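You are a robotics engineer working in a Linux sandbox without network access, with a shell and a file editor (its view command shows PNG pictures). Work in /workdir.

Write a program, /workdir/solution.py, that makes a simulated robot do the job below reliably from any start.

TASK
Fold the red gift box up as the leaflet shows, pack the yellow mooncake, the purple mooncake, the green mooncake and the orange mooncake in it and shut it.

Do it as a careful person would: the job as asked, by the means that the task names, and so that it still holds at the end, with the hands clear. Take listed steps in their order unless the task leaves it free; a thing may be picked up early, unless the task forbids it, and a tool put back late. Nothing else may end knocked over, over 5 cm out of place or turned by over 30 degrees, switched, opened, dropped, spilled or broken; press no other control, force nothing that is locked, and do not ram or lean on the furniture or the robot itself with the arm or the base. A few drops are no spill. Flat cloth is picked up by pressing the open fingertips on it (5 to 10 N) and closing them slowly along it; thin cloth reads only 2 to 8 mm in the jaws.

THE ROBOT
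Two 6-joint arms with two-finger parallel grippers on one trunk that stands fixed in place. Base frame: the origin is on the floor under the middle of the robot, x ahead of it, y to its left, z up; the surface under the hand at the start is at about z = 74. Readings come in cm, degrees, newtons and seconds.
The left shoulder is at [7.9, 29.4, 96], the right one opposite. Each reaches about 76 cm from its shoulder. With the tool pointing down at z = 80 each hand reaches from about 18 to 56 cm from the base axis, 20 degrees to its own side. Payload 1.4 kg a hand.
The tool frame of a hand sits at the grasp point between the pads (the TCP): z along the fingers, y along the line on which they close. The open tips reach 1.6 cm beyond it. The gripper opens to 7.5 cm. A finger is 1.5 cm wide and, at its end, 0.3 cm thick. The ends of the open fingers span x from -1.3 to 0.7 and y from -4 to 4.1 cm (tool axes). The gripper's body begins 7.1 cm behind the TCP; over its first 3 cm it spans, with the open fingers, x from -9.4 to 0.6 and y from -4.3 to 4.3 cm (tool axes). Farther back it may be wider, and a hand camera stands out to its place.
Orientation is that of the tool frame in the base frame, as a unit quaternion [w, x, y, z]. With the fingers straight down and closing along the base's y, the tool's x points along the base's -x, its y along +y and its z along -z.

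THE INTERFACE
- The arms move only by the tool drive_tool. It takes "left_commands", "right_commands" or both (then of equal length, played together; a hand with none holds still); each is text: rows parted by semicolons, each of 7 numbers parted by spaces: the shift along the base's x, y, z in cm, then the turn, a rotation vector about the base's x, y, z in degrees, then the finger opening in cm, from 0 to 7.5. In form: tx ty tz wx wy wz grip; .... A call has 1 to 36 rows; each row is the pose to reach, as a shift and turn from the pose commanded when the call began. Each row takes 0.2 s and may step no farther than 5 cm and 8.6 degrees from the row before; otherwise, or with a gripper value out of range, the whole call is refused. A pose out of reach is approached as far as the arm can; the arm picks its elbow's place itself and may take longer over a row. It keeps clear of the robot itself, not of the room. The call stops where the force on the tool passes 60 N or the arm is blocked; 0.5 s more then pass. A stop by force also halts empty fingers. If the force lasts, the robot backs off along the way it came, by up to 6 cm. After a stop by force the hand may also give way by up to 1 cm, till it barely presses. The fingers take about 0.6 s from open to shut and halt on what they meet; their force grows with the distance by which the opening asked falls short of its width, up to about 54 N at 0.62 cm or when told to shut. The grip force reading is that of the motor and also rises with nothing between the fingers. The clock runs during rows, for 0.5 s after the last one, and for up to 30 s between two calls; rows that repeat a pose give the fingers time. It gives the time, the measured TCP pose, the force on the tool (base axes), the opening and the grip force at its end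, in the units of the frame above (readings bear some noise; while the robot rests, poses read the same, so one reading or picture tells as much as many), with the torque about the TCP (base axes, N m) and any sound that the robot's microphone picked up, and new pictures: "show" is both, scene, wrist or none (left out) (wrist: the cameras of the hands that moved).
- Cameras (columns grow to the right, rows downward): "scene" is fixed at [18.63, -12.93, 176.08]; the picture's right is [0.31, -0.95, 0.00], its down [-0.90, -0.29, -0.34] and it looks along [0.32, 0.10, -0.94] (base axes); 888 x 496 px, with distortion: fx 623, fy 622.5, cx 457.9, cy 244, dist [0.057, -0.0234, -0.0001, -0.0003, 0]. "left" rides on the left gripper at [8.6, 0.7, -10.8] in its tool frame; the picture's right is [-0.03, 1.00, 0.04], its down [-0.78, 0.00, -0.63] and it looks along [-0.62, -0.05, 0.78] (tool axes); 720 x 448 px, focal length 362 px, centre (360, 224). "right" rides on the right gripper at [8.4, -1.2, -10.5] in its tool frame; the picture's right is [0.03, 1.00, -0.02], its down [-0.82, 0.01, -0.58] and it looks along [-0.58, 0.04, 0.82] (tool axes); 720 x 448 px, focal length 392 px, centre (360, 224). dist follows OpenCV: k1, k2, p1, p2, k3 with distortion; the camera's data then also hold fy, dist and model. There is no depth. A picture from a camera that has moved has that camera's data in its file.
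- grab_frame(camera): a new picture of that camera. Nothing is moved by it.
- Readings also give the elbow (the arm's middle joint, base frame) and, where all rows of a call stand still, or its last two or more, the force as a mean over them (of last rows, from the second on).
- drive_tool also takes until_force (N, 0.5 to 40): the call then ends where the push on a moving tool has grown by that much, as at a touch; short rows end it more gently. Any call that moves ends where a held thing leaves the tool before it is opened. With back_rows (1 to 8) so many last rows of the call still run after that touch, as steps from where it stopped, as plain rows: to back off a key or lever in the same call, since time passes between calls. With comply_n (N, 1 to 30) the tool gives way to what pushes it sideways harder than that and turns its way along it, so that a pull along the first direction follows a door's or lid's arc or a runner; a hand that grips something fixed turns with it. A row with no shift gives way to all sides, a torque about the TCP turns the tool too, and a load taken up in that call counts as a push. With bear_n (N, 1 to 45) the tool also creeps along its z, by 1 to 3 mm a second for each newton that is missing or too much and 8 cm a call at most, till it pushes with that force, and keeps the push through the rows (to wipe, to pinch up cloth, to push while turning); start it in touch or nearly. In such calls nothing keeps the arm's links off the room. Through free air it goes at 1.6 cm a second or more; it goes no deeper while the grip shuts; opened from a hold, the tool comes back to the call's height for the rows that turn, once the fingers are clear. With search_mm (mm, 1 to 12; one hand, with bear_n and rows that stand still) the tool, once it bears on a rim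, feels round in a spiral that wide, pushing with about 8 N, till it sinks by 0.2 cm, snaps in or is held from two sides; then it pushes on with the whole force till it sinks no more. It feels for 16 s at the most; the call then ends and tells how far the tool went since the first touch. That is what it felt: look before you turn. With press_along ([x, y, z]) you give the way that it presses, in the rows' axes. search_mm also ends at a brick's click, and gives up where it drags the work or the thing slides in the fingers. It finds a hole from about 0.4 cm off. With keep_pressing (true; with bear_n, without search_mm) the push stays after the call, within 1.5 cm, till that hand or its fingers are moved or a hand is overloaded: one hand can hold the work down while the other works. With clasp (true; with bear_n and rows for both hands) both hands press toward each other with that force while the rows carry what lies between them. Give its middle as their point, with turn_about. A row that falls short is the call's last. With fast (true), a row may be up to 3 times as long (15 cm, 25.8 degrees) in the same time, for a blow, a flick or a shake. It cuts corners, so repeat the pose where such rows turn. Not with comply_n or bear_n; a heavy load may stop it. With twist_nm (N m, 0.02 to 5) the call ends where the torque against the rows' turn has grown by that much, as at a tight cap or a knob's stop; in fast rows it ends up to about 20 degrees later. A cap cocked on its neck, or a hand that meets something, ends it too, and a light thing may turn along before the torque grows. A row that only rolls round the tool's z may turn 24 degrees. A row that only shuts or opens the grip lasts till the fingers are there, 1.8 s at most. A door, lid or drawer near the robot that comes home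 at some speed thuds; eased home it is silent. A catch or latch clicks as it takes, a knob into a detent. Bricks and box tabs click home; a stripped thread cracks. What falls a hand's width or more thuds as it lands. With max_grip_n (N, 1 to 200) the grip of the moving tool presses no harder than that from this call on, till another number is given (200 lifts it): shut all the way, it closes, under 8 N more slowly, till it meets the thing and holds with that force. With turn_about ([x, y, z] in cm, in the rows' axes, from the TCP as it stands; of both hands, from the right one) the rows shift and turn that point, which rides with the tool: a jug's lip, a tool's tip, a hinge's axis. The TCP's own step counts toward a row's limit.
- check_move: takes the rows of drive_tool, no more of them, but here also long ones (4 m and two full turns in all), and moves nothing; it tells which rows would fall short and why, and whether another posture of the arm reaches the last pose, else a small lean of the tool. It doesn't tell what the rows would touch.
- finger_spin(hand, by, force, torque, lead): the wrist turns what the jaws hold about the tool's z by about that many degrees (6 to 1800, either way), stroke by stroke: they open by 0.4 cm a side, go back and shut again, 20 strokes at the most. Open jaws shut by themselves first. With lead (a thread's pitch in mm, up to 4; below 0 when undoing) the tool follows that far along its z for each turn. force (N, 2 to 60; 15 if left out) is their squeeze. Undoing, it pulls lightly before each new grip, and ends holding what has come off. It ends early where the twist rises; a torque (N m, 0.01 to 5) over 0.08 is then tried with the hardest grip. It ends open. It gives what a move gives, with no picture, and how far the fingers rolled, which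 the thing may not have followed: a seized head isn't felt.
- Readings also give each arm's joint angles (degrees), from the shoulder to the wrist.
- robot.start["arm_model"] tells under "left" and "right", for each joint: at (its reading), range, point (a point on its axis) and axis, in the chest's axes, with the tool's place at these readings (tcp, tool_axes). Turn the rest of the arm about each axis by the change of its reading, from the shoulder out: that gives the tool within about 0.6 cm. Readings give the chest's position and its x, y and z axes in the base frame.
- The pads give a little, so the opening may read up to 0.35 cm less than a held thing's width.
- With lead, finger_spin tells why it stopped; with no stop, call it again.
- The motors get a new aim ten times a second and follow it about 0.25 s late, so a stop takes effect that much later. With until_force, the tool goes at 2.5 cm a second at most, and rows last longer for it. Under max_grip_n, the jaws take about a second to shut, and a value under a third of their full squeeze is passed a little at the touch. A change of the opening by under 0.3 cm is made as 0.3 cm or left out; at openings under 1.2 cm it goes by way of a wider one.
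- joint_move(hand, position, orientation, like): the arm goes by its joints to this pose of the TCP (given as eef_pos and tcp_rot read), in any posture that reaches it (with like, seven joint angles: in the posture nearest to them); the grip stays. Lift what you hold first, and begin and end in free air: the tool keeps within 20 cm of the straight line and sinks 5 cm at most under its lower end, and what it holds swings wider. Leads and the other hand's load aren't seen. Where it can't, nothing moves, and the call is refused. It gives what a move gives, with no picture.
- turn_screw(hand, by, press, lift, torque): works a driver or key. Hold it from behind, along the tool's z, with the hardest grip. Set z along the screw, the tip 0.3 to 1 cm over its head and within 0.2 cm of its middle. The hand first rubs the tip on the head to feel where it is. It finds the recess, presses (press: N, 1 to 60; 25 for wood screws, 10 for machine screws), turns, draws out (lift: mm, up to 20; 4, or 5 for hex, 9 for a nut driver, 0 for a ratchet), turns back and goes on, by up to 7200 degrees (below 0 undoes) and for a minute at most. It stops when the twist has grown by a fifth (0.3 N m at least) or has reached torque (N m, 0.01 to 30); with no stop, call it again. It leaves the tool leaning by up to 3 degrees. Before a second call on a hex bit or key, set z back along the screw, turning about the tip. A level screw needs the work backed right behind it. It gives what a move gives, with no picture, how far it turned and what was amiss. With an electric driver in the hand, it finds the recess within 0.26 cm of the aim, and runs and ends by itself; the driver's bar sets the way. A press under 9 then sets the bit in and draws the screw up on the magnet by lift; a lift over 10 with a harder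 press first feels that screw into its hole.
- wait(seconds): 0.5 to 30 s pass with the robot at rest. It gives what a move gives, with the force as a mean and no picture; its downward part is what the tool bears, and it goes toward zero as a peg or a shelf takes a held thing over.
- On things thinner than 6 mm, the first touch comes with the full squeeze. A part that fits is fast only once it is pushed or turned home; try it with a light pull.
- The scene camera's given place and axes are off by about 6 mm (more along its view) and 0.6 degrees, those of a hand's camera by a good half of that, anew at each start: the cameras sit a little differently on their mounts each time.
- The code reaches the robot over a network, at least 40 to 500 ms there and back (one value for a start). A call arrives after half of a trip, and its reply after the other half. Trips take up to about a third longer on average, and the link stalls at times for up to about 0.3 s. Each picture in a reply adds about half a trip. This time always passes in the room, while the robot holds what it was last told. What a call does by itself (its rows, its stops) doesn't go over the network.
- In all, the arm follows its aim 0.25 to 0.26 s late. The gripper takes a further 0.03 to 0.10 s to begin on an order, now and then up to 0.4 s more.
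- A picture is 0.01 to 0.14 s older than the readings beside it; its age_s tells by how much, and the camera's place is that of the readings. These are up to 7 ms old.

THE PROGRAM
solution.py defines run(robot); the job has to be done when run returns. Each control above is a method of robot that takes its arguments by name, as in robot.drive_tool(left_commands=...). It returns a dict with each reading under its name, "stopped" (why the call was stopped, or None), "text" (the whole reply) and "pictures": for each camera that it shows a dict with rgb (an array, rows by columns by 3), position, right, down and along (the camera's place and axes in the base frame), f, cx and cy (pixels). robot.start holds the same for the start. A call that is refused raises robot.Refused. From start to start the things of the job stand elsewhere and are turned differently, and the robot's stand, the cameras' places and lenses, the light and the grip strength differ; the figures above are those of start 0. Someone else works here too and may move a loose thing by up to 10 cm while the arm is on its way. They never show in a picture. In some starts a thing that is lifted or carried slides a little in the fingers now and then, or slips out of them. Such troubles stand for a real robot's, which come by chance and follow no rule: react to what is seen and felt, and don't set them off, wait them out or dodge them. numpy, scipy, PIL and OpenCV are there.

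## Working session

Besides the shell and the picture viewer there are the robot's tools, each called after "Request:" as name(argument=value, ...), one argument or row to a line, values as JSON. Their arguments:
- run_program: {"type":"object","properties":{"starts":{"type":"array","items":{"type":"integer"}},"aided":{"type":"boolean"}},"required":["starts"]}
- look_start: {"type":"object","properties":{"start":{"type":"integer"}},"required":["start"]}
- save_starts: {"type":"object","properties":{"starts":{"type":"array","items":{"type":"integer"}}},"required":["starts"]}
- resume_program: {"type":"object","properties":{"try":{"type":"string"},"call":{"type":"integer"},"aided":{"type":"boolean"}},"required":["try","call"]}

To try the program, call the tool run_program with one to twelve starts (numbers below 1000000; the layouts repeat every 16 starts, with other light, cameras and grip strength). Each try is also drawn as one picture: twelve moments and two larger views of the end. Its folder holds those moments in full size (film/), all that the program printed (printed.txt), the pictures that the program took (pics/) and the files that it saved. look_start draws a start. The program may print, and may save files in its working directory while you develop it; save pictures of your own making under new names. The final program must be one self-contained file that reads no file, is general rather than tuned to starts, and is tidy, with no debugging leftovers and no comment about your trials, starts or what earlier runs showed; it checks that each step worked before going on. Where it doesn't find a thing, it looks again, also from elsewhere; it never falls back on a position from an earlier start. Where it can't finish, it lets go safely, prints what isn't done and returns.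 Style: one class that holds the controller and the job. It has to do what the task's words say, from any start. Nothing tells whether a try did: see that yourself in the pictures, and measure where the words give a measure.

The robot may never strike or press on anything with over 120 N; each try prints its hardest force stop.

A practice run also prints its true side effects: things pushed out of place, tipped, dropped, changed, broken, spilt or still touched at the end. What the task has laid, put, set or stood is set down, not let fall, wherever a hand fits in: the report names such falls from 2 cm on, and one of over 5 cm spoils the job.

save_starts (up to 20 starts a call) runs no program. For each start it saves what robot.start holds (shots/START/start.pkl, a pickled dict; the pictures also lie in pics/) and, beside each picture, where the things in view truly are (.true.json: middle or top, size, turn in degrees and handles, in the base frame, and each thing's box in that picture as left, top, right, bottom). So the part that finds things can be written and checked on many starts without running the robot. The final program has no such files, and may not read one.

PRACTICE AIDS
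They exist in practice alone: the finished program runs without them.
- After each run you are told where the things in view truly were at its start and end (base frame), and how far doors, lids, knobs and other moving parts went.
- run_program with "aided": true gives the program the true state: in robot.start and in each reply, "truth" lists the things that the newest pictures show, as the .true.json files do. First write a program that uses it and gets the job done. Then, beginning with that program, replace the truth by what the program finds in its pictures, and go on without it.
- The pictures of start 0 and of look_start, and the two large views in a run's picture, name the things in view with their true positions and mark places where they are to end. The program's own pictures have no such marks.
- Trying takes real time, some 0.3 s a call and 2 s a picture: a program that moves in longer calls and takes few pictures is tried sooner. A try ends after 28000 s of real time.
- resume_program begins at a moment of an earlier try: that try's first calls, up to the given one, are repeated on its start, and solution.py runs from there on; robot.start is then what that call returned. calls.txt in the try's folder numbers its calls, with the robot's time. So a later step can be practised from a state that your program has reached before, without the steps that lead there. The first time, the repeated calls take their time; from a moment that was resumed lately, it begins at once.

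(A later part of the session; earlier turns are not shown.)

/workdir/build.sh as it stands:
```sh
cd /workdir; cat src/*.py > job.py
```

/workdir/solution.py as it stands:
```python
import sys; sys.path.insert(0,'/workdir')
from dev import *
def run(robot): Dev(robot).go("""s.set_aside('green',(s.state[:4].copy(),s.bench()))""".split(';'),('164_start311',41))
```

```bash
cd /workdir && sed -n '331,700p' src/d_job.py
```

```text
    def lift_front_wall(self, hand):
        """Takes the flat front wall in the jaws, while the other hand tips the box back by a side flap."""
        helper, spin = OTHER[hand], turn(Y * 15)
        self.hold_side_flap(helper)
        self.expect()
        self.inspect(hand, 'front wall')
        before = self.spread(Way(np.array([-14, 4.3, 1.7]), tool(-90, 32, -30)), 7.5)
        self.travel(hand, before._replace(at=before.at + 3 * Z))
        self.move(hand, before, speed=1)
        self.settle(hand)
        at, axes = self.tip(helper, self.aim[helper])
        self.move(helper, Way(FLOOR_X * X + spin @ (at - FLOOR_X * X), spin @ axes))
        self.move(hand, self.spread(Way(np.array([-9, 4.3, 1.6]), tool(-90, 32, -44)), 5), speed=1)
        self.move(helper, Way(grip=3.5))
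        self.pinch(hand)
        self.leave_flap(helper)
        self.park(helper)
        self.move(hand, self.astride_front(hand, 55), speed=.7)
        self.swing_front_wall(hand, 55, 110, (2, 4.3, 32))

    def fold_front_wall(self, hand):
        """Folds the standing front wall far over by its corner, where the hand passes beside the lid."""
        hold, start = (3.6, 8.1, 52), max(self.angle('front wall'), 55)
        way = self.astride_front(hand, start, 4.5, hold)
        self.travel(hand, way._replace(at=way.at - 6 * way.axes[:, 2]))
        self.move(hand, way, speed=1)
        self.settle(hand)
        self.pinch(hand)
        self.slide_box(hand, np.r_[42, self.state[1:3], 3 * SIDE[hand]])
        self.swing_front_wall(hand, start, 141, hold)

    def swing_front_wall(self, hand, start, most, hold):
        def swing(*ends):
            self.move(hand, *(self.astride_front(hand, angle, 0, hold)._replace(push=-max(0, angle - rest) / 18 * Z)
                              for angle in np.linspace(*ends, 9)), speed=.7)

        rest = set_after(most)
        swing(start, most)
        self.dwell(8)
        swing(most, rest)
        self.expect({'front wall': rest})
        self.leave_flap(hand)
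        self.inspect(hand, 'front wall')

    def steady(self, hand, hold, panel):
        """Has the other hand take hold of the box, unless it has one, and looks how the panel lies then."""
        if OTHER[hand] not in self.holding:
            self.expect()
            self.inspect(hand, panel)
            hold(OTHER[hand])
            self.expect()
            self.inspect(hand, panel)

    def fold_ear(self, hand, wall, angle=150):
        """Turns an ear of a standing wall in, and so far beyond that it stays along the floor's edge."""
        ear, end = f'{hand} {wall} ear', END[wall]

        def behind(angle, gap=0):
            axes = tool(np.clip((angle - 35) / 2, 0, 50), 0, 55) if end > 0 else tool(-85, 48, np.interp(angle, (50, 140), (-22, 15)))
            return self.against(hand, ear, (9.5 * end, EAR_Y + 4.2), angle, axes, gap)

        self.steady(hand, self.hold_front, ear)
        start = min(self.angle(ear), 0) - 10 * (end < 0)
        first = behind(start, 1.2)
        self.travel(hand, first._replace(at=first.at + (0, 4, 3)))
        self.move(hand, Way(first.at + ((0, 3.6, 0) if end > 0 else (-1, 5, 0))), first)
        self.follow(hand, map(behind, np.arange(angle, start + 10, -14)[::-1]))
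        self.dwell()
        self.move(hand, *(behind(a, .3) for a in np.linspace(angle - 10, 60, 6)))
        self.move(hand, Way(self.tip(hand)[0] + (0, 2, 4)))
        self.expect({ear: set_after(angle)})
        self.inspect(hand, ear)

    def astride_ear(self, hand, wall, fold=90, grip=0):
        ear = hand + ' back ear'
        spin, shift = self.posed(hand, ear, {'back wall': wall, ear: fold})
        return Way(spin @ (9.5, EAR_Y + 3.5, CARD / 2) + shift, tool(0, wall - 43), grip)

    def draw_near(self, hand):
        """Slides the box, which the hand has pinched, so near that the arm need not stretch for the back ear."""
        way = self.astride_ear(hand, self.angle('back wall'))
        places = np.linspace(self.state[:4], np.r_[min(41, self.state[0]), self.state[1:4]], 6)
        self.slide_box(hand, max(places, key=lambda place: min(self.solve(hand, way, place)[2], -35)))

    def hold_ear(self, hand):
        """Pinches the back wall's folded ear, the handle by which the wall is righted and the box held."""
        way = self.astride_ear(hand, self.angle('back wall'), self.angle(hand + ' back ear'), 3)
        self.travel(hand, way._replace(at=way.at - 5.5 * way.axes[:, 2]))
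        self.move(hand, way, speed=1)
        self.settle(hand)
        self.pinch(hand)
        self.holding.add(hand)
        self.lower_ear(hand, 72)

    def lower_ear(self, hand, wall):
        """Turns the back wall to an angle by the ear that the hand holds."""
        at, hinge, start = self.tip(hand)[0], PANELS['back wall'].pivot, self.angle('back wall')
        for angle in np.linspace(start, wall, 3)[1:]:
            spin = turn(Y * (start - angle))
            self.move(hand, Way(hinge + spin @ (at - hinge), tool(0, angle - 43), 0, (30 - angle) / 7 * Z), speed=.5)
        self.expect({'back wall': wall, hand + ' back ear': 90}, 1, 5)

    def hold_front(self, hand, force=18):
        """Pins the box at the foot of the front wall, which the jaws hold a little short of upright."""
        def astride(angle, height, grip):
            return self.astride_front(hand, angle, grip, (height, 4.3, 32))

        start = self.angle('front wall')
        self.travel(hand, astride(start, 8.5, 3.5))
        self.move(hand, astride(start, 5, 3.5), astride(84, 2, 3), speed=1)
        self.settle(hand)
        self.move(hand, astride(84, 1.2, 1.5), speed=.5)
        self.pinch(hand, 30)
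        self.move(hand, astride(84, .3, 0), Way(push=-force * Z))
        self.holding.add(hand)
        self.expect({'front wall': 84}, 1, 3)

    def raise_side(self, hand):
        """Stands a side wall up by the edge of its inner half."""
        chain = [f'{hand} {name}' for name in SIDE_WALL]
        self.steady(hand, self.hold_wall if self.locked else self.hold_front, chain[2])
        start = [self.angle(name) for name in chain]

        def lifted(angle, gap=0):
            angles = dict(zip(chain, np.maximum(start, (angle, angle / 6, 20 * (angle > 5)))))
            hook = Way(None, tool(0, 22, np.interp(angle, (30, 90), (50, 32))), 4.5, (0, angle / 80))
            return self.hooked(hand, chain[2], (-1, FLOOR_Y + FLAP), angles, hook, 2.6, gap)

        first = lifted(0)
        first.at[2] = max(first.at[2], 2.2)
        self.travel(hand, Way(first.at + (0, 3.5, 3), first.axes, first.grip))
        self.move(hand, Way(first.at + 3.5 * Y), speed=.7)
        self.settle(hand)
        self.move(hand, first, Way(), Way(), *map(lifted, range(10, 91, 10)), speed=.7)
        self.dwell()
        self.move(hand, *(lifted(angle, .6) for angle in range(80, 39, -10)))
        at = self.tip(hand)[0]
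        self.move(hand, Way(at + (0, 2.5, 1)), Way(at + (0, 3, 5)))
        self.expect({chain[0]: 50, chain[2]: 20})
        self.inspect(hand, chain[0], chain[2])

    def roll_side(self, hand):
        """Rolls a side wall's inner half over the ears with one finger while the other holds the outer half."""
        chain = [f'{hand} {name}' for name in SIDE_WALL]
        start = [self.angle(name) for name in chain]

        def rolled(outer, bend, lean, gap=0):
            bend = max(bend, start[1] + start[2] - 10)
            top = max(bend / 3, bend - 90)
            spin, shift = self.posed(hand, chain[2], dict(zip(chain, (outer, top, bend - top))))
            at = spin @ (np.interp(bend, (30, 110), (.5, 1.2)), FLOOR_Y + FLAP - 1.5, -.2 - gap) + shift
            across = (.2 + gap + (FLOOR_Y - at[1]) * sin(outer) + at[2] * cos(outer)) / sin(outer + lean)
            return self.spread(Way(at, tool(0, 47, lean), push=-3 * Z * (bend > 100)), across if bend > outer + 7 else 6)

        first = rolled(start[0], start[1] + start[2], 40, 1.5)
        self.travel(hand, first._replace(at=first.at + (0, 2, 2)))
        self.move(hand, first)
        self.settle(hand)
        self.move(hand, rolled(55, 15, 40), rolled(60, 20, 40), rolled(70, 25, 40), rolled(82, 28, 40), rolled(86, 50, 40), speed=.7)
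        for bend, lean in ((70, 36), (90, 30), (110, 24), (135, 18), (155, 10), (170, 0)):
            self.move(hand, rolled(88, bend, lean), speed=.5, max_grip_n=10)
            if bend == 110 and hand == self.first:
                self.lower_ear(OTHER[hand], 91)
        self.squeeze(hand, 10)
        self.squeeze(hand, 40)
        self.holding.add(hand)
        self.expect(dict(zip(chain, (90, 58, 122))), 1, 2)

    def seat_tabs(self, hand):
        """Presses the rolled wall down with the palm while the inner finger alone holds its tabs over the slots."""
        def bearing_down(force, outward=0, gap=0):
            axes = tool(0, 47) @ turn(-X * .7 * outward)
            return Way((-3.4, 9.4, WALL + 2 * CARD + gap) - axes @ HEEL, axes, 2.2, outward * Y - force * Z)

        self.clicks, self.contact[hand] = 0, HEEL
        self.move(OTHER[hand], Way(push=-20 * Z))
        for outward in (8, 10, 7, 11, 9):
            self.move(hand, bearing_down(0, outward, .7), Way(), Way(), Way(), speed=.4)
            for force in (6, 14, 22, 29, 35):
                if not self.clicks:
                    self.move(hand, bearing_down(force, outward), speed=.4)
                    self.dwell(1.5)
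            seated = self.clicks > 0
            if seated:
                self.move(hand, bearing_down(34, 5))
                self.dwell(4)
            self.move(hand, bearing_down(15), bearing_down(0), bearing_down(0, 0, .6))
            self.squeeze(hand, 40)
            if seated:
                break
        self.move(OTHER[hand], Way(push=0 * Z))
        return self.clicks > 0

    def hold_wall(self, hand):
        """Pins the finished tray by its side wall; only a hand that leans well back stays clear of a folded wing."""
        winged = self.angle(hand + ' lid wing') > 70
        ways = [Way(np.array([-1.5, EAR_Y, 3.9]), tool(0, ahead), 3, -20 * Z) for ahead in (46, 39, 32, 25, 18)]
        way = ways[0] if winged else max(ways, key=lambda way: min(0, self.room(hand, way, self.things(), 9)))
        self.travel(hand, way._replace(at=way.at + (-2, 0, 4.5)))
        self.move(hand, Way(way.at), speed=1)
        self.settle(hand)
        self.pinch(hand, 50, 3 * CARD)
        self.move(hand, Way(push=-(13 if winged else 16) * Z))
        self.holding.add(hand)

    def twist(self, hand, flap, most):
        """Pinches a flap of the raised lid and turns it to an angle."""
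        rest = set_after(most)
        self.recentre(hand)
        self.steady(hand, self.hold_wall, 'lid')
        self.take_flap(hand, flap)
        self.move(hand, *(self.astride_flap(hand, flap, angle) for angle in np.linspace(self.angle(flap), most, 9)), speed=.7)
        self.dwell()
        self.move(hand, *(self.astride_flap(hand, flap, angle) for angle in np.linspace(most, rest, 4)))
        self.leave_flap(hand)
        self.expect({flap: rest})
        self.inspect(hand, flap, 'lid')

    def fold_wing(self, hand):
        """Turns a wing round onto the lid and presses it flat there, so that it springs back only to upright."""
        wing = hand + ' lid wing'
        self.bend(wing, 45, lambda: self.twist(hand, wing, 104))
        self.steady(hand, self.hold_wall, 'lid')
        spin, shift = self.posed(hand, 'lid', {})
        crease = spin @ (FLOOR_X + WALL + 4.8, LID_Y, 0) + shift

        def sweeping(before, beside, grip, push=(0, 0)):
            return self.spread(Way(crease + (-before, beside, 0), tool(-90, 71), push=-np.array([*push, 0])), grip)

        self.travel(hand, sweeping(3.3, 6.5, 5.2))
        self.move(hand, sweeping(3.3, 3, 5.2))
        self.follow(hand, [sweeping(3.7, 1, 5.2, (.8, 2.5)), sweeping(3.7, 0, 5.2, (.2, 3)),
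                           sweeping(3.5, -1.3, 4.6, (0, 3)), sweeping(2.7, -2.4, 3, (0, 3))])
        self.move(hand, sweeping(1.2, -3.1, 1.3, (0, 1.5)), speed=.6, max_grip_n=50)
        self.dwell(10)
        self.move(hand, sweeping(3, -2.5, 4), sweeping(3.7, 0, 5), sweeping(3.7, 6, 5))
        self.expect({wing: 100})
        self.inspect(hand, wing)

    def hold_rim(self, hand):
        """Pins the tray by the top of its side wall, from outside the sweep of the lid."""
        way = Way(np.array([-3.3, 9.2, WALL + .8]), tool(-90, 66), 4)
        self.travel(hand, way._replace(at=way.at + (0, 2, 3)))
        self.move(hand, Way(way.at + .7 * Z), speed=.7)
        self.settle(hand)
        self.move(hand, Way(way.at - .2 * Z), Way(), Way(push=-20 * Z), speed=.4)
        self.holding.add(hand)
        if self.tip(hand)[0][2] < WALL - 2:
            raise Unfinished(f'the {hand} hand has slipped off the wall')

    def astride_ridge(self, hand, lid, tuck, gap=0):
        """The waypoint with one fingertip on the tuck and, once the lid is low enough, the other on the lid."""
        angles, points, faces = {'lid': lid, 'tuck flap': tuck, 'back wall': 90}, [], []
        for panel, x in (('tuck flap', 3.2), ('lid', -2.3)):
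            spin, shift = self.posed(hand, panel, angles)
            points.append(spin @ (RIDGE + x, -1, -.2) + shift)
            faces.append(spin[:, 2])
        span = points[1] - points[0]
        axes = tool(-90, np.interp(lid, (0, 45), (42, 20)), -max(-8, bearing(span[0], span[2])))
        way = Way(points[0] - gap * axes[:, 2], axes, push=(faces[0] * (tuck - 45) / 14 + faces[1] * lid / 30) * (gap <= 0))
        return self.spread(way, np.linalg.norm(span))

    def open_lid(self, hand):
        """Stands the lid up again, with a finger's pad under the tuck that has stayed outside."""
        def under(lid, gap=0, away=0):
            spin, shift = self.posed(hand, 'tuck flap', {'lid': lid})
            axes = turn(-Y * min(lid + self.angle('tuck flap'), 85)) @ tool(-90, 72)
            push = spin[:, 2] * min(0, lid - 50) / 25 * (gap <= 0)
            return self.spread(Way(spin @ (RIDGE + 3.3, 5.5 + away, CARD + gap) + shift, axes, push=push), 5.5)

        self.steady(hand, self.hold_rim, 'lid')
        start = self.angle('lid')
        self.travel(hand, under(start, 2.7, 6))
        self.settle(hand)
        self.move(hand, under(start, 2.7), under(start), speed=.7)
        self.steer(hand, map(under, np.linspace(start, -14, 10)))
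        self.dwell(10)
        self.move(hand, under(0, 1), under(10, 1.5), under(10, 1.5, 6))
        self.expect({'lid': 10, 'tuck flap': 50})
        self.inspect(hand, 'tuck flap', 'lid')

    def on_lid(self, hand, lid, force, lean=0):
        """The waypoint with the fingertips pressing on the lid, close to its ridge."""
        spin, shift = self.posed(hand, 'lid', {'lid': lid, 'back wall': 90})
        axes, grip = tool(-90, 20, -lean), 4.6 - lean / 55
        return Way(spin @ (RIDGE - 2.3, -1, -.2) + shift - axes[:, 1] * grip / 2, axes, grip, force * spin[:, 2])

    def shut_lid(self, hand):
        """Lowers the lid and bends the tuck in behind the front wall."""
        self.steady(hand, self.hold_rim, 'lid')
        lid, tuck = self.angle('lid'), self.angle('tuck flap')
        path = np.r_[np.linspace((lid, tuck), (52, 68), 8), np.linspace((52, 75), (55, 114), 7), np.linspace((57, 114), (72, 106), 6)]
        self.travel(hand, self.astride_ridge(hand, lid, tuck, 2))
        self.move(hand, self.astride_ridge(hand, lid, tuck, .2), speed=.6)
        self.steer(hand, [self.astride_ridge(hand, *angles) for angles in path])
        self.move(hand, self.on_lid(hand, 74, 3, 40), speed=.7)
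        self.release()
        self.move(hand, *(self.on_lid(hand, lid, 4, lean) for lid, lean in ((80, 27), (83, 17), (86, 8), (88, 0))), speed=.4)
        self.press_lid(hand)

    def press_lid(self, hand):
        if hand in self.idle:
            self.travel(hand, self.on_lid(hand, self.angle('lid') - 15, 0))
        self.move(hand, self.on_lid(hand, 90, 4), speed=.4)
        self.move(hand, self.on_lid(hand, 91, 15))
        self.dwell(10)
        self.lid_home = self.tip(hand)[0][2] < WALL + .6
        self.let_go(hand)
        self.expect({'lid': 90, 'tuck flap': 90}, spread=8)
        self.inspect(hand, 'lid', otherwise={'lid': 55, 'tuck flap': 55})
```

```bash
cd /workdir && sh build.sh && cp job.py solution.py && python3 -c "import solution" && rm -rf src_168 && cp -r src src_168 && python3 -m pyflakes solution.py 2>&1 | head; awk 'length>130' solution.py | wc -l
```

```text
python3.13: No module named pyflakes
9
```

Request:
run_program(
  starts=[316,317,318,319,321,323,325,326,327,328,330,331],
)

```text
start 316: the program ran to its end; ended at 1665 s after 1025 calls; force stops 0; side effects: none; picture: runs/168_start316/film.png
truly, at the start (base frame, cm): red gift box middle [38.4, -12.4, 73.5], turned -102.0 degrees; yellow mooncake middle [43.1, -43.5, 74.6], turned -4.0 degrees; red gift box inside top [38.8, -12.4, 73.7], turned -102.0 degrees; purple mooncake middle [56.1, -36.7, 74.6], turned 115.0 degrees; green mooncake middle [43.2, 21.2, 74.6], turned 161.0 degrees; orange mooncake middle [50.8, 20.9, 74.6], turned 80.0 degrees; red gift box right outer wall middle [35.8, -25.1, 73.5], turned to 0.0 degrees (shut 90.0, open 0.0); red gift box right front ear middle [26.7, -22.6, 73.5], turned to -0.0 degrees (shut 90.0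, open 0.0); red gift box left front ear middle [31.6, 1.6, 73.5], turned to -0.0 degrees (shut 90.0, open 0.0); red gift box right wall top middle [35.1, -28.5, 73.5], turned to 0.0 degrees (shut 90.0, open 0.0); red gift box right inner wall middle [34.4, -31.9, 73.5], turned to 0.0 degrees (shut 90.0, open 0.0); red gift box front wall middle [29.1, -10.5, 73.5], turned to 0.0 degrees (shut 90.0, open 0.0); red gift box right back ear middle [45.1, -26.4, 73.5], turned to 0.0 degrees (shut 90.0, open 0.0); red gift box left wall top middle [41.7, 3.8, 73.5], turned to 0.0 degrees (shut 90.0, open 0.0); red gift box left outer wall middle [41.0, 0.4, 73.5], turned to 0.0 degrees (shut 90.0, open 0.0); red gift box left inner wall middle [42.4, 7.2, 73.5], turned to 0.0 degrees (shut 90.0, open 0.0)
truly, at the end (base frame, cm): red gift box middle [44.8, -0.7, 73.5], turned -93.0 degrees; yellow mooncake middle [48.2, -4.3, 74.9], turned -3.0 degrees; red gift box inside top [45.2, -0.7, 73.7], turned -93.0 degrees; purple mooncake middle [42.9, -4.0, 74.9], turned 87.0 degrees; green mooncake middle [48.5, 2.3, 74.9], turned 87.0 degrees; orange mooncake middle [43.3, 3.0, 74.9], turned 87.0 degrees; red gift box right wall top middle [44.3, -10.2, 79.8], turned to 86.7 degrees (shut 90.0, open 0.0); red gift box left wall top middle [45.3, 8.8, 79.8], turned to 93.6 degrees (shut 90.0, open 0.0); red gift box right outer wall middle [44.3, -10.5, 76.7], turned to 89.6 degrees (shut 90.0, open 0.0); red gift box right inner wall middle [44.4, -9.8, 76.8], turned to 92.6 degrees (shut 90.0, open 0.0); red gift box right lid wing middle [44.4, -9.1, 77.3], turned to 97.2 degrees (shut 90.0, open 0.0); red gift box left outer wall middle [45.4, 9.1, 76.7], turned to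 89.6 degrees (shut 90.0, open 0.0); red gift box right back ear middle [47.8, -10.4, 76.5], turned to 89.6 degrees (shut 90.0, open 0.0); red gift box left inner wall middle [45.3, 8.4, 76.7], turned to 85.7 degrees (shut 90.0, open 0.0); red gift box left lid wing middle [45.3, 7.7, 77.3], turned to 97.0 degrees (shut 90.0, open 0.0); red gift box lid middle [44.9, -0.7, 79.6], turned to 91.3 degrees (shut 90.0, open 0.0)
truly, parts that move: red gift box right outer wall turns from 90 (shut) to 0 (open) degrees: 0 at the start, -0.1 to 91.2 on the way, 89.6 at the end; red gift box right front ear turns from 90 (shut) to 0 (open) degrees: -0 at the start, -2.2 to 146.7 on the way, 89.6 at the end; red gift box left front ear turns from 90 (shut) to 0 (open) degrees: -0 at the start, -3.1 to 146 on the way, 89.6 at the end; red gift box right wall top turns from 90 (shut) to 0 (open) degrees: 0 at the start, 0 to 90 on the way, 86.7 at the end; red gift box right inner wall turns from 90 (shut) to 0 (open) degrees: 0 at the start, -0.2 to 127.9 on the way, 92.6 at the end; red gift box front wall turns from 90 (shut) to 0 (open) degrees: 0 at the start, 0 to 136.1 on the way, 89.5 at the end; red gift box right back ear turns from 90 (shut) to 0 (open) degrees: 0 at the start, 0 to 148.5 on the way, 89.6 at the end; red gift box left wall top turns from 90 (shut) to 0 (open) degrees: 0 at the start, -0.2 to 95 on the way, 93.6 at the end

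start 317: the program ran to its end; ended at 1606 s after 918 calls; force stops 0; side effects: none; picture: runs/168_start317/film.png
truly, at the start (base frame, cm): red gift box middle [31.5, 10.6, 75.1], turned -76.0 degrees; yellow mooncake middle [36.3, -15.9, 76.2], turned 18.0 degrees; red gift box inside top [31.9, 10.7, 75.2], turned -76.0 degrees; purple mooncake middle [47.4, 48.1, 76.2], turned 107.0 degrees; green mooncake middle [48.5, -11.9, 76.2], turned 15.0 degrees; orange mooncake middle [40.7, 34.5, 76.2], turned 62.0 degrees; red gift box right front ear middle [25.3, -3.6, 75.1], turned to -0.0 degrees (shut 90.0, open 0.0); red gift box right outer wall middle [34.6, -2.0, 75.1], turned to 0.0 degrees (shut 90.0, open 0.0); red gift box right wall top middle [35.5, -5.4, 75.1], turned to 0.0 degrees (shut 90.0, open 0.0); red gift box front wall middle [22.3, 8.4, 75.1], turned to 0.0 degrees (shut 90.0, open 0.0); red gift box right inner wall middle [36.3, -8.7, 75.1], turned to 0.0 degrees (shut 90.0, open 0.0); red gift box right back ear middle [43.6, 0.9, 75.1], turned to 0.0 degrees (shut 90.0, open 0.0); red gift box back wall middle [40.8, 12.9, 75.1], turned to -0.0 degrees (shut 90.0, open 0.0); red gift box left front ear middle [19.4, 20.4, 75.1], turned to -0.0 degrees (shut 90.0, open 0.0); red gift box left outer wall middle [28.4, 23.3, 75.1], turned to 0.0 degrees (shut 90.0, open 0.0); red gift box right lid wing middle [52.7, 4.5, 75.1], turned to 0.0 degrees (shut 90.0, open 0.0)
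truly, at the end (base frame, cm): red gift box middle [45.1, -0.4, 75.1], turned -89.0 degrees; red gift box right wall top middle [45.2, -9.9, 81.4], turned to 93.6 degrees (shut 90.0, open 0.0); red gift box left wall top middle [45.0, 9.1, 81.4], turned to 91.4 degrees (shut 90.0, open 0.0); red gift box right outer wall middle [45.2, -10.2, 78.2], turned to 89.6 degrees (shut 90.0, open 0.0); red gift box left outer wall middle [45.0, 9.5, 78.2], turned to 89.6 degrees (shut 90.0, open 0.0); red gift box right inner wall middle [45.2, -9.5, 78.2], turned to 85.7 degrees (shut 90.0, open 0.0); red gift box right lid wing middle [45.2, -8.7, 78.8], turned to 98.7 degrees (shut 90.0, open 0.0); red gift box left inner wall middle [45.0, 8.8, 78.3], turned to 87.9 degrees (shut 90.0, open 0.0); red gift box left lid wing middle [45.0, 7.9, 78.8], turned to 99.5 degrees (shut 90.0, open 0.0); red gift box front wall middle [38.7, -0.4, 78.2], turned to 89.5 degrees (shut 90.0, open 0.0); red gift box tuck flap middle [39.0, -0.4, 78.1], turned to 88.2 degrees (shut 90.0, open 0.0); red gift box lid middle [45.2, -0.4, 81.1], turned to 91.4 degrees (shut 90.0, open 0.0); red gift box back wall middle [51.5, -0.3, 78.2], turned to 90.8 degrees (shut 90.0, open 0.0)
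truly, parts that move: red gift box right front ear turns from 90 (shut) to 0 (open) degrees: -0 at the start, -3.4 to 145.1 on the way, 89.6 at the end; red gift box right outer wall turns from 90 (shut) to 0 (open) degrees: 0 at the start, -0.7 to 90.5 on the way, 89.6 at the end; red gift box right wall top turns from 90 (shut) to 0 (open) degrees: 0 at the start, -0.1 to 94.8 on the way, 93.6 at the end; red gift box front wall turns from 90 (shut) to 0 (open) degrees: 0 at the start, -1.6 to 137 on the way, 89.5 at the end; red gift box right inner wall turns from 90 (shut) to 0 (open) degrees: 0 at the start, 0 to 132 on the way, 85.7 at the end; red gift box right back ear turns from 90 (shut) to 0 (open) degrees: 0 at the start, 0 to 150.1 on the way, 89.6 at the end; red gift box back wall turns from 90 (shut) to 0 (open) degrees: -0 at the start, -0.1 to 106.9 on the way, 90.8 at the end; red gift box left front ear turns from 90 (shut) to 0 (open) degrees: -0 at the start, -3.5 to 151.7 on the way, 89.6 at the end

start 318: the program ran to its end; ended at 1572 s after 965 calls; force stops 0; side effects: none; picture: runs/168_start318/film.png
truly, at the start (base frame, cm): red gift box middle [40.5, 7.6, 73.6], turned -72.0 degrees; yellow mooncake middle [30.8, 35.0, 74.8], turned 172.0 degrees; red gift box inside top [40.9, 7.7, 73.8], turned -72.0 degrees; purple mooncake middle [48.5, 38.0, 74.8], turned -158.0 degrees; green mooncake middle [60.0, -24.8, 74.8], turned -163.0 degrees; orange mooncake middle [37.1, -24.3, 74.8], turned 81.0 degrees; red gift box left wall top middle [35.3, 23.3, 73.6], turned to 0.0 degrees (shut 90.0, open 0.0); red gift box left inner wall middle [34.3, 26.5, 73.6], turned to 0.0 degrees (shut 90.0,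 open 0.0); red gift box left outer wall middle [36.4, 19.9, 73.6], turned to 0.0 degrees (shut 90.0, open 0.0); red gift box left front ear middle [27.7, 16.4, 73.6], turned to -0.0 degrees (shut 90.0, open 0.0); red gift box right front ear middle [35.5, -7.1, 73.6], turned to -0.0 degrees (shut 90.0, open 0.0); red gift box left back ear middle [45.6, 22.3, 73.6], turned to 0.0 degrees (shut 90.0, open 0.0); red gift box front wall middle [31.5, 4.6, 73.6], turned to 0.0 degrees (shut 90.0, open 0.0); red gift box right outer wall middle [44.6, -4.7, 73.6], turned to 0.0 degrees (shut 90.0, open 0.0); red gift box right wall top middle [45.7, -8.0, 73.6], turned to 0.0 degrees (shut 90.0, open 0.0); red gift box back wall middle [49.6, 10.6, 73.6], turned to -0.0 degrees (shut 90.0, open 0.0)
truly, at the end (base frame, cm): red gift box middle [46.4, 0.4, 73.6], turned -87.0 degrees; red gift box left wall top middle [45.9, 9.9, 80.0], turned to 85.9 degrees (shut 90.0, open 0.0); red gift box left front ear middle [42.3, 9.7, 76.7], turned to 89.6 degrees (shut 90.0, open 0.0); red gift box right wall top middle [46.9, -9.1, 79.9], turned to 93.8 degrees (shut 90.0, open 0.0); red gift box left outer wall middle [45.8, 10.2, 76.8], turned to 89.6 degrees (shut 90.0, open 0.0); red gift box left inner wall middle [45.9, 9.5, 76.9], turned to 93.5 degrees (shut 90.0, open 0.0); red gift box left lid wing middle [46.0, 8.9, 77.4], turned to 95.2 degrees (shut 90.0, open 0.0); red gift box right outer wall middle [46.9, -9.4, 76.8], turned to 89.6 degrees (shut 90.0, open 0.0); red gift box right inner wall middle [46.9, -8.7, 76.8], turned to 85.5 degrees (shut 90.0, open 0.0); red gift box right lid wing middle [46.9, -8.1, 77.4], turned to 94.5 degrees (shut 90.0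, open 0.0); red gift box front wall middle [39.9, 0.0, 76.8], turned to 89.4 degrees (shut 90.0, open 0.0); red gift box lid middle [46.5, 0.4, 79.7], turned to 91.5 degrees (shut 90.0, open 0.0); red gift box tuck flap middle [40.3, 0.1, 76.7], turned to 88.1 degrees (shut 90.0, open 0.0); red gift box back wall middle [52.7, 0.7, 76.8], turned to 90.6 degrees (shut 90.0, open 0.0)
truly, parts that move: red gift box left wall top turns from 90 (shut) to 0 (open) degrees: 0 at the start, -0.4 to 90.5 on the way, 85.9 at the end; red gift box left inner wall turns from 90 (shut) to 0 (open) degrees: 0 at the start, -0.2 to 128.3 on the way, 93.5 at the end; red gift box left outer wall turns from 90 (shut) to 0 (open) degrees: 0 at the start, -0.1 to 92.1 on the way, 89.6 at the end; red gift box left front ear turns from 90 (shut) to 0 (open) degrees: -0 at the start, -3.1 to 159.9 on the way, 89.6 at the end; red gift box right front ear turns from 90 (shut) to 0 (open) degrees: -0 at the start, -3.6 to 165.1 on the way, 89.6 at the end; red gift box left back ear turns from 90 (shut) to 0 (open) degrees: 0 at the start, 0 to 148.2 on the way, 89.9 at the end; red gift box front wall turns from 90 (shut) to 0 (open) degrees: 0 at the start, 0 to 136.9 on the way, 89.4 at the end; red gift box right outer wall turns from 90 (shut) to 0 (open) degrees: 0 at the start, -0.1 to 90.4 on the way, 89.6 at the end

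start 319: the program ran to its end; ended at 1853 s after 1095 calls; force stops 0; side effects: none; picture: runs/168_start319/film.png
truly, at the start (base frame, cm): red gift box middle [32.3, -4.9, 74.7], turned -95.0 degrees; yellow mooncake middle [27.4, 21.7, 75.8], turned -36.0 degrees; red gift box inside top [32.7, -4.9, 74.9], turned -95.0 degrees; purple mooncake middle [33.2, -45.2, 75.8], turned 109.0 degrees; green mooncake middle [44.3, -34.9, 75.8], turned -54.0 degrees; orange mooncake middle [39.5, 28.2, 75.8], turned 42.0 degrees; red gift box left outer wall middle [33.5, 8.1, 74.7], turned to 0.0 degrees (shut 90.0, open 0.0); red gift box left wall top middle [33.8, 11.6, 74.7], turned to 0.0 degrees (shut 90.0, open 0.0); red gift box right wall top middle [30.9, -21.3, 74.7], turned to 0.0 degrees (shut 90.0, open 0.0); red gift box right inner wall middle [30.6, -24.7, 74.7], turned to 0.0 degrees (shut 90.0, open 0.0); red gift box right outer wall middle [31.2, -17.8, 74.7], turned to 0.0 degrees (shut 90.0, open 0.0); red gift box left inner wall middle [34.1, 15.0, 74.7], turned to 0.0 degrees (shut 90.0, open 0.0); red gift box left front ear middle [24.1, 8.3, 74.7], turned to -0.0 degrees (shut 90.0, open 0.0); red gift box right back ear middle [40.6, -18.0, 74.7], turned to 0.0 degrees (shut 90.0, open 0.0); red gift box left back ear middle [42.8, 6.6, 74.7], turned to 0.0 degrees (shut 90.0, open 0.0); red gift box right front ear middle [21.9, -16.3, 74.7], turned to -0.0 degrees (shut 90.0, open 0.0)
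truly, at the end (base frame, cm): red gift box left wall top middle [45.2, 10.7, 81.1], turned to 83.4 degrees (shut 90.0, open 0.0); red gift box left outer wall middle [45.1, 11.0, 77.9], turned to 89.6 degrees (shut 90.0, open 0.0); red gift box left inner wall middle [45.2, 10.3, 78.0], turned to 95.9 degrees (shut 90.0, open 0.0); red gift box left lid wing middle [45.3, 9.5, 78.6], turned to 98.3 degrees (shut 90.0, open 0.0); red gift box right wall top middle [46.6, -8.3, 81.0], turned to 93.4 degrees (shut 90.0, open 0.0); red gift box right outer wall middle [46.6, -8.7, 77.9], turned to 89.6 degrees (shut 90.0, open 0.0); red gift box right inner wall middle [46.5, -7.9, 77.9], turned to 85.9 degrees (shut 90.0, open 0.0); red gift box right lid wing middle [46.6, -7.3, 78.6], turned to 95.9 degrees (shut 90.0, open 0.0); red gift box lid middle [46.1, 1.2, 81.0], turned to 90.8 degrees (shut 90.0, open 0.0); red gift box tuck flap middle [39.8, 0.7, 78.1], turned to 88.6 degrees (shut 90.0, open 0.0); red gift box front wall middle [39.4, 0.7, 77.8], turned to 89.3 degrees (shut 90.0, open 0.0); red gift box back wall middle [52.3, 1.6, 77.9], turned to 89.6 degrees (shut 90.0, open 0.0)
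truly, parts that move: red gift box left outer wall turns from 90 (shut) to 0 (open) degrees: 0 at the start, -1.8 to 91.5 on the way, 89.6 at the end; red gift box left wall top turns from 90 (shut) to 0 (open) degrees: 0 at the start, -0.1 to 90 on the way, 83.4 at the end; red gift box right wall top turns from 90 (shut) to 0 (open) degrees: 0 at the start, -0.2 to 95.1 on the way, 93.4 at the end; red gift box right inner wall turns from 90 (shut) to 0 (open) degrees: 0 at the start, -0.2 to 138.9 on the way, 85.9 at the end; red gift box right outer wall turns from 90 (shut) to 0 (open) degrees: 0 at the start, -0.1 to 90.4 on the way, 89.6 at the end; red gift box left inner wall turns from 90 (shut) to 0 (open) degrees: 0 at the start, -0.1 to 130.5 on the way, 95.9 at the end; red gift box left front ear turns from 90 (shut) to 0 (open) degrees: -0 at the start, -3.8 to 154.3 on the way, 89.6 at the end; red gift box right back ear turns from 90 (shut) to 0 (open) degrees: 0 at the start, 0 to 148 on the way, 89.6 at the end
In trying to pack the orange mooncake, the orange mooncake cannot be picked up.

start 321: the program ran to its end; ended at 1795 s after 957 calls; force stops 0; side effects: none; picture: runs/168_start321/film.png
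truly, at the start (base frame, cm): red gift box middle [30.5, -1.2, 73.3], turned -144.0 degrees; yellow mooncake middle [48.1, -42.2, 74.3], turned -24.0 degrees; red gift box inside top [30.7, -1.5, 73.5], turned -144.0 degrees; purple mooncake middle [36.5, 33.5, 74.3], turned 79.0 degrees; green mooncake middle [40.3, -34.8, 74.3], turned 64.0 degrees; orange mooncake middle [59.5, 36.4, 74.3], turned -41.0 degrees; red gift box left front ear middle [34.9, 13.7, 73.3], turned to -0.0 degrees (shut 90.0, open 0.0); red gift box lid middle [41.7, -16.5, 73.3], turned to -0.0 degrees (shut 90.0, open 0.0); red gift box back wall middle [36.2, -8.9, 73.3], turned to -0.0 degrees (shut 90.0, open 0.0); red gift box front wall middle [24.9, 6.5, 73.3], turned to 0.0 degrees (shut 90.0, open 0.0); red gift box right lid wing middle [32.9, -23.1, 73.3], turned to 0.0 degrees (shut 90.0, open 0.0); red gift box left outer wall middle [41.0, 6.5, 73.3], turned to 0.0 degrees (shut 90.0, open 0.0); red gift box right back ear middle [26.1, -16.1, 73.3], turned to 0.0 degrees (shut 90.0, open 0.0); red gift box left wall top middle [43.8, 8.6, 73.3], turned to 0.0 degrees (shut 90.0, open 0.0); red gift box tuck flap middle [47.0, -23.7, 73.3], turned to -0.0 degrees (shut 90.0, open 0.0); red gift box left inner wall middle [46.6, 10.6, 73.3], turned to 0.0 degrees (shut 90.0, open 0.0)
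truly, at the end (base frame, cm): red gift box middle [44.5, 4.5, 73.3], turned -89.0 degrees; yellow mooncake middle [48.0, 1.2, 74.6], turned 1.0 degrees; red gift box inside top [44.9, 4.5, 73.5], turned -89.0 degrees; purple mooncake middle [47.9, 8.4, 74.6], turned 1.0 degrees; green mooncake middle [42.7, 0.9, 74.6], turned 1.0 degrees; orange mooncake middle [42.6, 8.1, 74.6], turned -89.0 degrees; red gift box left wall top middle [44.4, 14.0, 79.6], turned to 93.6 degrees (shut 90.0, open 0.0); red gift box left front ear middle [40.8, 14.0, 76.4], turned to 89.6 degrees (shut 90.0, open 0.0); red gift box left outer wall middle [44.4, 14.4, 76.5], turned to 89.6 degrees (shut 90.0, open 0.0); red gift box left inner wall middle [44.4, 13.7, 76.5], turned to 85.7 degrees (shut 90.0, open 0.0); red gift box left lid wing middle [44.4, 12.9, 77.1], turned to 99.2 degrees (shut 90.0, open 0.0); red gift box right wall top middle [44.6, -5.0, 79.6], turned to 89.3 degrees (shut 90.0, open 0.0); red gift box lid middle [44.5, 4.5, 79.4], turned to 91.2 degrees (shut 90.0, open 0.0); red gift box front wall middle [38.1, 4.4, 76.5], turned to 89.3 degrees (shut 90.0, open 0.0); red gift box tuck flap middle [38.4, 4.5, 76.4], turned to 88.4 degrees (shut 90.0, open 0.0); red gift box right outer wall middle [44.6, -5.3, 76.5], turned to 89.6 degrees (shut 90.0, open 0.0)
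truly, parts that move: red gift box left front ear turns from 90 (shut) to 0 (open) degrees: -0 at the start, -2.5 to 159.4 on the way, 89.6 at the end; red gift box lid turns from 90 (shut) to 0 (open) degrees: -0 at the start, -8.6 to 91.2 on the way, 91.2 at the end; red gift box back wall turns from 90 (shut) to 0 (open) degrees: -0 at the start, -0.5 to 112.2 on the way, 91 at the end; red gift box front wall turns from 90 (shut) to 0 (open) degrees: 0 at the start, -1.6 to 136.4 on the way, 89.3 at the end; red gift box right lid wing turns from 90 (shut) to 0 (open) degrees: 0 at the start, -0.4 to 167.8 on the way, 98.7 at the end; red gift box left outer wall turns from 90 (shut) to 0 (open) degrees: 0 at the start, -0.1 to 91.6 on the way, 89.6 at the end; red gift box right back ear turns from 90 (shut) to 0 (open) degrees: 0 at the start, 0 to 146.3 on the way, 89.6 at the end; red gift box left wall top turns from 90 (shut) to 0 (open) degrees: 0 at the start, -0.4 to 94.7 on the way, 93.6 at the end

start 323: the program ran to its end; ended at 1453 s after 895 calls; force stops 0; side effects: none; picture: runs/168_start323/film.png
truly, at the start (base frame, cm): red gift box middle [41.1, -5.2, 75.0], turned -87.0 degrees; yellow mooncake middle [69.1, 21.0, 76.2], turned -87.0 degrees; red gift box inside top [41.5, -5.2, 75.2], turned -87.0 degrees; purple mooncake middle [35.0, -37.3, 76.2], turned 88.0 degrees; green mooncake middle [35.6, 38.4, 76.2], turned 167.0 degrees; orange mooncake middle [59.6, -29.0, 76.2], turned 36.0 degrees; red gift box front wall middle [31.6, -5.7, 75.0], turned to 0.0 degrees (shut 90.0, open 0.0); red gift box right front ear middle [32.4, -18.1, 75.0], turned to -0.0 degrees (shut 90.0, open 0.0); red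 gift box left front ear middle [30.9, 6.6, 75.0], turned to -0.0 degrees (shut 90.0, open 0.0); red gift box right outer wall middle [41.9, -18.2, 75.0], turned to 0.0 degrees (shut 90.0, open 0.0); red gift box right wall top middle [42.1, -21.6, 75.0], turned to 0.0 degrees (shut 90.0, open 0.0); red gift box right inner wall middle [42.3, -25.1, 75.0], turned to 0.0 degrees (shut 90.0, open 0.0); red gift box left outer wall middle [40.3, 7.8, 75.0], turned to 0.0 degrees (shut 90.0, open 0.0); red gift box left wall top middle [40.1, 11.3, 75.0], turned to 0.0 degrees (shut 90.0, open 0.0); red gift box back wall middle [50.6, -4.6, 75.0], turned to -0.0 degrees (shut 90.0, open 0.0); red gift box right back ear middle [51.2, -17.0, 75.0], turned to 0.0 degrees (shut 90.0, open 0.0)
truly, at the end (base frame, cm): red gift box right wall top middle [46.7, -9.2, 81.4], turned to 86.5 degrees (shut 90.0, open 0.0); red gift box left wall top middle [46.8, 9.8, 81.3], turned to 90.6 degrees (shut 90.0, open 0.0); red gift box right outer wall middle [46.7, -9.6, 78.2], turned to 89.6 degrees (shut 90.0, open 0.0); red gift box left outer wall middle [46.8, 10.1, 78.2], turned to 89.6 degrees (shut 90.0, open 0.0); red gift box right inner wall middle [46.7, -8.9, 78.3], turned to 92.8 degrees (shut 90.0, open 0.0); red gift box left inner wall middle [46.8, 9.4, 78.2], turned to 88.8 degrees (shut 90.0, open 0.0); red gift box right lid wing middle [46.8, -8.2, 78.8], turned to 96.3 degrees (shut 90.0, open 0.0); red gift box left lid wing middle [46.9, 8.7, 78.8], turned to 97.6 degrees (shut 90.0, open 0.0); red gift box front wall middle [40.3, 0.3, 78.2], turned to 89.4 degrees (shut 90.0, open 0.0); red gift box tuck flap middle [40.6, 0.3, 78.1], turned to 88.1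 degrees (shut 90.0, open 0.0); red gift box lid middle [46.8, 0.3, 81.1], turned to 91.5 degrees (shut 90.0, open 0.0); red gift box back wall middle [53.1, 0.2, 78.2], turned to 90.6 degrees (shut 90.0, open 0.0)
truly, parts that move: red gift box front wall turns from 90 (shut) to 0 (open) degrees: 0 at the start, -1.3 to 136.8 on the way, 89.4 at the end; red gift box right front ear turns from 90 (shut) to 0 (open) degrees: -0 at the start, -3.1 to 155.2 on the way, 89.6 at the end; red gift box left front ear turns from 90 (shut) to 0 (open) degrees: -0 at the start, -3.4 to 164.7 on the way, 89.6 at the end; red gift box right outer wall turns from 90 (shut) to 0 (open) degrees: 0 at the start, -0.1 to 91.2 on the way, 89.6 at the end; red gift box right wall top turns from 90 (shut) to 0 (open) degrees: 0 at the start, -0.2 to 90.4 on the way, 86.5 at the end; red gift box right inner wall turns from 90 (shut) to 0 (open) degrees: 0 at the start, 0 to 131.2 on the way, 92.8 at the end; red gift box left outer wall turns from 90 (shut) to 0 (open) degrees: 0 at the start, -0.1 to 90.4 on the way, 89.6 at the end; red gift box left wall top turns from 90 (shut) to 0 (open) degrees: 0 at the start, -0.1 to 95.1 on the way, 90.6 at the end

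start 325: the program ran to its end; ended at 1695 s after 1020 calls; force stops 0; side effects: none; picture: runs/168_start325/film.png
truly, at the start (base frame, cm): red gift box middle [32.4, -5.8, 75.0], turned -108.0 degrees; yellow mooncake middle [38.5, 33.1, 76.0], turned -167.0 degrees; red gift box inside top [32.7, -5.9, 75.1], turned -108.0 degrees; purple mooncake middle [34.0, -49.9, 76.0], turned 70.0 degrees; green mooncake middle [47.4, -32.9, 76.0], turned -75.0 degrees; orange mooncake middle [50.1, 15.8, 76.0], turned 141.0 degrees; red gift box left front ear middle [27.2, 8.9, 75.0], turned to -0.0 degrees (shut 90.0, open 0.0); red gift box left outer wall middle [36.4, 6.5, 75.0], turned to 0.0 degrees (shut 90.0, open 0.0); red gift box left wall top middle [37.5, 9.9, 75.0], turned to 0.0 degrees (shut 90.0, open 0.0); red gift box left inner wall middle [38.5, 13.1, 75.0], turned to 0.0 degrees (shut 90.0, open 0.0); red gift box left back ear middle [45.1, 3.0, 75.0], turned to 0.0 degrees (shut 90.0, open 0.0); red gift box front wall middle [23.3, -2.9, 75.0], turned to 0.0 degrees (shut 90.0, open 0.0); red gift box right outer wall middle [28.3, -18.2, 75.0], turned to 0.0 degrees (shut 90.0, open 0.0); red gift box right wall top middle [27.2, -21.5, 75.0], turned to 0.0 degrees (shut 90.0, open 0.0); red gift box right inner wall middle [26.2, -24.7, 75.0], turned to 0.0 degrees (shut 90.0, open 0.0); red gift box right front ear middle [19.6, -14.6, 75.0], turned to -0.0 degrees (shut 90.0, open 0.0)
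truly, at the end (base frame, cm): red gift box middle [45.1, -0.1, 75.0], turned -89.0 degrees; yellow mooncake middle [42.5, 3.5, 76.3], turned -178.0 degrees; purple mooncake middle [42.7, -3.8, 76.3], turned 0.0 degrees; red gift box left wall top middle [44.9, 9.5, 81.3], turned to 83.8 degrees (shut 90.0, open 0.0); red gift box right wall top middle [45.3, -9.6, 81.2], turned to 93.9 degrees (shut 90.0, open 0.0); red gift box left outer wall middle [44.9, 9.8, 78.1], turned to 89.6 degrees (shut 90.0, open 0.0); red gift box right outer wall middle [45.3, -9.9, 78.1], turned to 89.6 degrees (shut 90.0, open 0.0); red gift box right lid wing middle [45.0, -8.5, 79.6], turned to 96.0 degrees (shut 90.0, open 0.0); red gift box left lid wing middle [44.7, 8.4, 79.6], turned to 95.8 degrees (shut 90.0, open 0.0); red gift box left inner wall middle [44.9, 9.1, 78.2], turned to 95.5 degrees (shut 90.0, open 0.0); red gift box right inner wall middle [45.3, -9.2, 78.1], turned to 85.4 degrees (shut 90.0, open 0.0); red gift box tuck flap middle [39.0, -0.2, 79.7], turned to 95.2 degrees (shut 90.0, open 0.0); red gift box lid middle [45.2, -0.1, 81.9], turned to 83.6 degrees (shut 90.0, open 0.0); red gift box front wall middle [38.7, -0.2, 78.1], turned to 89.1 degrees (shut 90.0, open 0.0); red gift box back wall middle [51.5, 0.1, 78.1], turned to 90.6 degrees (shut 90.0, open 0.0)
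truly, parts that move: red gift box left front ear turns from 90 (shut) to 0 (open) degrees: -0 at the start, -3.1 to 149.2 on the way, 89.6 at the end; red gift box left outer wall turns from 90 (shut) to 0 (open) degrees: 0 at the start, -0.1 to 91.2 on the way, 89.6 at the end; red gift box left wall top turns from 90 (shut) to 0 (open) degrees: 0 at the start, -0.1 to 89.4 on the way, 83.8 at the end; red gift box left inner wall turns from 90 (shut) to 0 (open) degrees: 0 at the start, 0 to 129.5 on the way, 95.5 at the end; red gift box left back ear turns from 90 (shut) to 0 (open) degrees: 0 at the start, 0 to 147.9 on the way, 89.6 at the end; red gift box front wall turns from 90 (shut) to 0 (open) degrees: 0 at the start, -1.3 to 137.2 on the way, 89.1 at the end; red gift box right outer wall turns from 90 (shut) to 0 (open) degrees: 0 at the start, -0.1 to 90.4 on the way, 89.6 at the end; red gift box right wall top turns from 90 (shut) to 0 (open) degrees: 0 at the start, -0.4 to 95 on the way, 93.9 at the end
In trying to tuck the lid in, the left hand is held up.

start 326: the program ran to its end; ended at 1866 s after 1056 calls; force stops 0; side effects: none; picture: runs/168_start326/film.png
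truly, at the start (base frame, cm): red gift box middle [45.2, 13.5, 73.2], turned -53.0 degrees; yellow mooncake middle [69.6, -20.7, 74.2], turned 40.0 degrees; red gift box inside top [45.5, 13.8, 73.4], turned -53.0 degrees; purple mooncake middle [53.0, 46.9, 74.2], turned -135.0 degrees; green mooncake middle [58.6, -10.8, 74.2], turned 88.0 degrees; orange mooncake middle [39.5, 40.7, 74.2], turned -163.0 degrees; red gift box left front ear middle [30.2, 17.6, 73.2], turned to -0.0 degrees (shut 90.0, open 0.0); red gift box left outer wall middle [37.3, 23.8, 73.2], turned to 0.0 degrees (shut 90.0, open 0.0); red gift box left wall top middle [35.2, 26.6, 73.2], turned to 0.0 degrees (shut 90.0, open 0.0); red gift box left inner wall middle [33.1, 29.3, 73.2], turned to 0.0 degrees (shut 90.0, open 0.0); red gift box front wall middle [37.6, 7.7, 73.2], turned to 0.0 degrees (shut 90.0, open 0.0); red gift box left back ear middle [45.2, 29.1, 73.2], turned to 0.0 degrees (shut 90.0, open 0.0); red gift box back wall middle [52.8, 19.4, 73.2], turned to -0.0 degrees (shut 90.0, open 0.0); red gift box right front ear middle [45.2, -2.0, 73.2], turned to -0.0 degrees (shut 90.0, open 0.0); red gift box right outer wall middle [53.1, 3.2, 73.2], turned to 0.0 degrees (shut 90.0, open 0.0); red gift box left lid wing middle [53.6, 33.9, 73.2], turned to 0.0 degrees (shut 90.0, open 0.0)
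truly, at the end (base frame, cm): red gift box left wall top middle [45.9, 10.6, 79.5], turned to 89.1 degrees (shut 90.0, open 0.0); red gift box right wall top middle [46.1, -8.5, 79.5], turned to 94.0 degrees (shut 90.0, open 0.0); red gift box left outer wall middle [45.9, 10.9, 76.4], turned to 89.6 degrees (shut 90.0, open 0.0); red gift box left inner wall middle [45.9, 10.2, 76.4], turned to 90.3 degrees (shut 90.0, open 0.0); red gift box left lid wing middle [45.9, 9.5, 77.0], turned to 95.6 degrees (shut 90.0, open 0.0); red gift box right outer wall middle [46.1, -8.8, 76.4], turned to 89.6 degrees (shut 90.0, open 0.0); red gift box right inner wall middle [46.1, -8.1, 76.4], turned to 85.4 degrees (shut 90.0, open 0.0); red gift box right lid wing middle [46.1, -7.5, 76.9], turned to 94.4 degrees (shut 90.0, open 0.0); red gift box front wall middle [39.6, 1.0, 76.4], turned to 89.3 degrees (shut 90.0, open 0.0); red gift box tuck flap middle [39.9, 1.0, 76.3], turned to 88.4 degrees (shut 90.0, open 0.0); red gift box lid middle [46.1, 1.1, 79.3], turned to 91.2 degrees (shut 90.0, open 0.0); red gift box back wall middle [52.4, 1.1, 76.4], turned to 91.0 degrees (shut 90.0, open 0.0)
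truly, parts that move: red gift box left front ear turns from 90 (shut) to 0 (open) degrees: -0 at the start, -3.5 to 146.8 on the way, 89.6 at the end; red gift box left outer wall turns from 90 (shut) to 0 (open) degrees: 0 at the start, -0.1 to 91.7 on the way, 89.6 at the end; red gift box left wall top turns from 90 (shut) to 0 (open) degrees: 0 at the start, 0 to 92.6 on the way, 89.1 at the end; red gift box left inner wall turns from 90 (shut) to 0 (open) degrees: 0 at the start, 0 to 130.8 on the way, 90.3 at the end; red gift box front wall turns from 90 (shut) to 0 (open) degrees: 0 at the start, -1.1 to 137.1 on the way, 89.3 at the end; red gift box left back ear turns from 90 (shut) to 0 (open) degrees: 0 at the start, 0 to 149.8 on the way, 89.6 at the end; red gift box back wall turns from 90 (shut) to 0 (open) degrees: -0 at the start, -0 to 110.2 on the way, 91 at the end; red gift box right front ear turns from 90 (shut) to 0 (open) degrees: -0 at the start, -3.7 to 160.5 on the way, 89.6 at the end
In trying to tuck the lid in, the left hand is held up.

start 327: the program ran to its end; ended at 1765 s after 941 calls; force stops 0; side effects: none; picture: runs/168_start327/film.png
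truly, at the start (base frame, cm): red gift box middle [41.7, 15.5, 75.0], turned -70.0 degrees; yellow mooncake middle [61.6, 51.1, 76.0], turned 44.0 degrees; red gift box inside top [42.0, 15.7, 75.2], turned -70.0 degrees; purple mooncake middle [50.2, -21.0, 76.0], turned -5.0 degrees; green mooncake middle [70.4, 4.7, 76.0], turned -14.0 degrees; orange mooncake middle [49.6, 43.8, 76.0], turned 20.0 degrees; red gift box left inner wall middle [34.7, 34.2, 75.0], turned to 0.0 degrees (shut 90.0, open 0.0); red gift box left wall top middle [35.9, 31.0, 75.0], turned to 0.0 degrees (shut 90.0, open 0.0); red gift box left front ear middle [28.5, 23.8, 75.0], turned to -0.0 degrees (shut 90.0, open 0.0); red gift box left outer wall middle [37.1, 27.7, 75.0], turned to 0.0 degrees (shut 90.0, open 0.0); red gift box left back ear middle [46.2, 30.4, 75.0], turned to 0.0 degrees (shut 90.0, open 0.0); red gift box right front ear middle [37.1, 0.7, 75.0], turned to -0.0 degrees (shut 90.0, open 0.0)
truly, at the end (base frame, cm): red gift box middle [46.2, 0.3, 75.0], turned -89.0 degrees; yellow mooncake middle [43.7, -3.7, 76.3], turned 0.0 degrees; purple mooncake middle [49.5, -3.2, 76.3], turned -90.0 degrees; red gift box left wall top middle [46.1, 9.8, 81.3], turned to 93.5 degrees (shut 90.0, open 0.0); red gift box right wall top middle [46.3, -9.3, 81.3], turned to 91.7 degrees (shut 90.0, open 0.0); red gift box right front ear middle [42.7, -9.3, 78.1], turned to 89.6 degrees (shut 90.0, open 0.0); red gift box left outer wall middle [46.1, 10.1, 78.2], turned to 89.6 degrees (shut 90.0, open 0.0); red gift box right outer wall middle [46.3, -9.6, 78.2], turned to 89.6 degrees (shut 90.0, open 0.0); red gift box left lid wing middle [46.1, 8.8,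 78.7], turned to 93.3 degrees (shut 90.0, open 0.0); red gift box right inner wall middle [46.3, -8.9, 78.2], turned to 87.6 degrees (shut 90.0, open 0.0); red gift box right lid wing middle [46.3, -8.1, 78.7], turned to 97.2 degrees (shut 90.0, open 0.0); red gift box front wall middle [39.8, 0.2, 78.1], turned to 89.4 degrees (shut 90.0, open 0.0); red gift box tuck flap middle [40.1, 0.2, 78.0], turned to 88.3 degrees (shut 90.0, open 0.0); red gift box lid middle [46.2, 0.3, 81.1], turned to 91.2 degrees (shut 90.0, open 0.0); red gift box back wall middle [52.5, 0.4, 78.2], turned to 90.9 degrees (shut 90.0, open 0.0)
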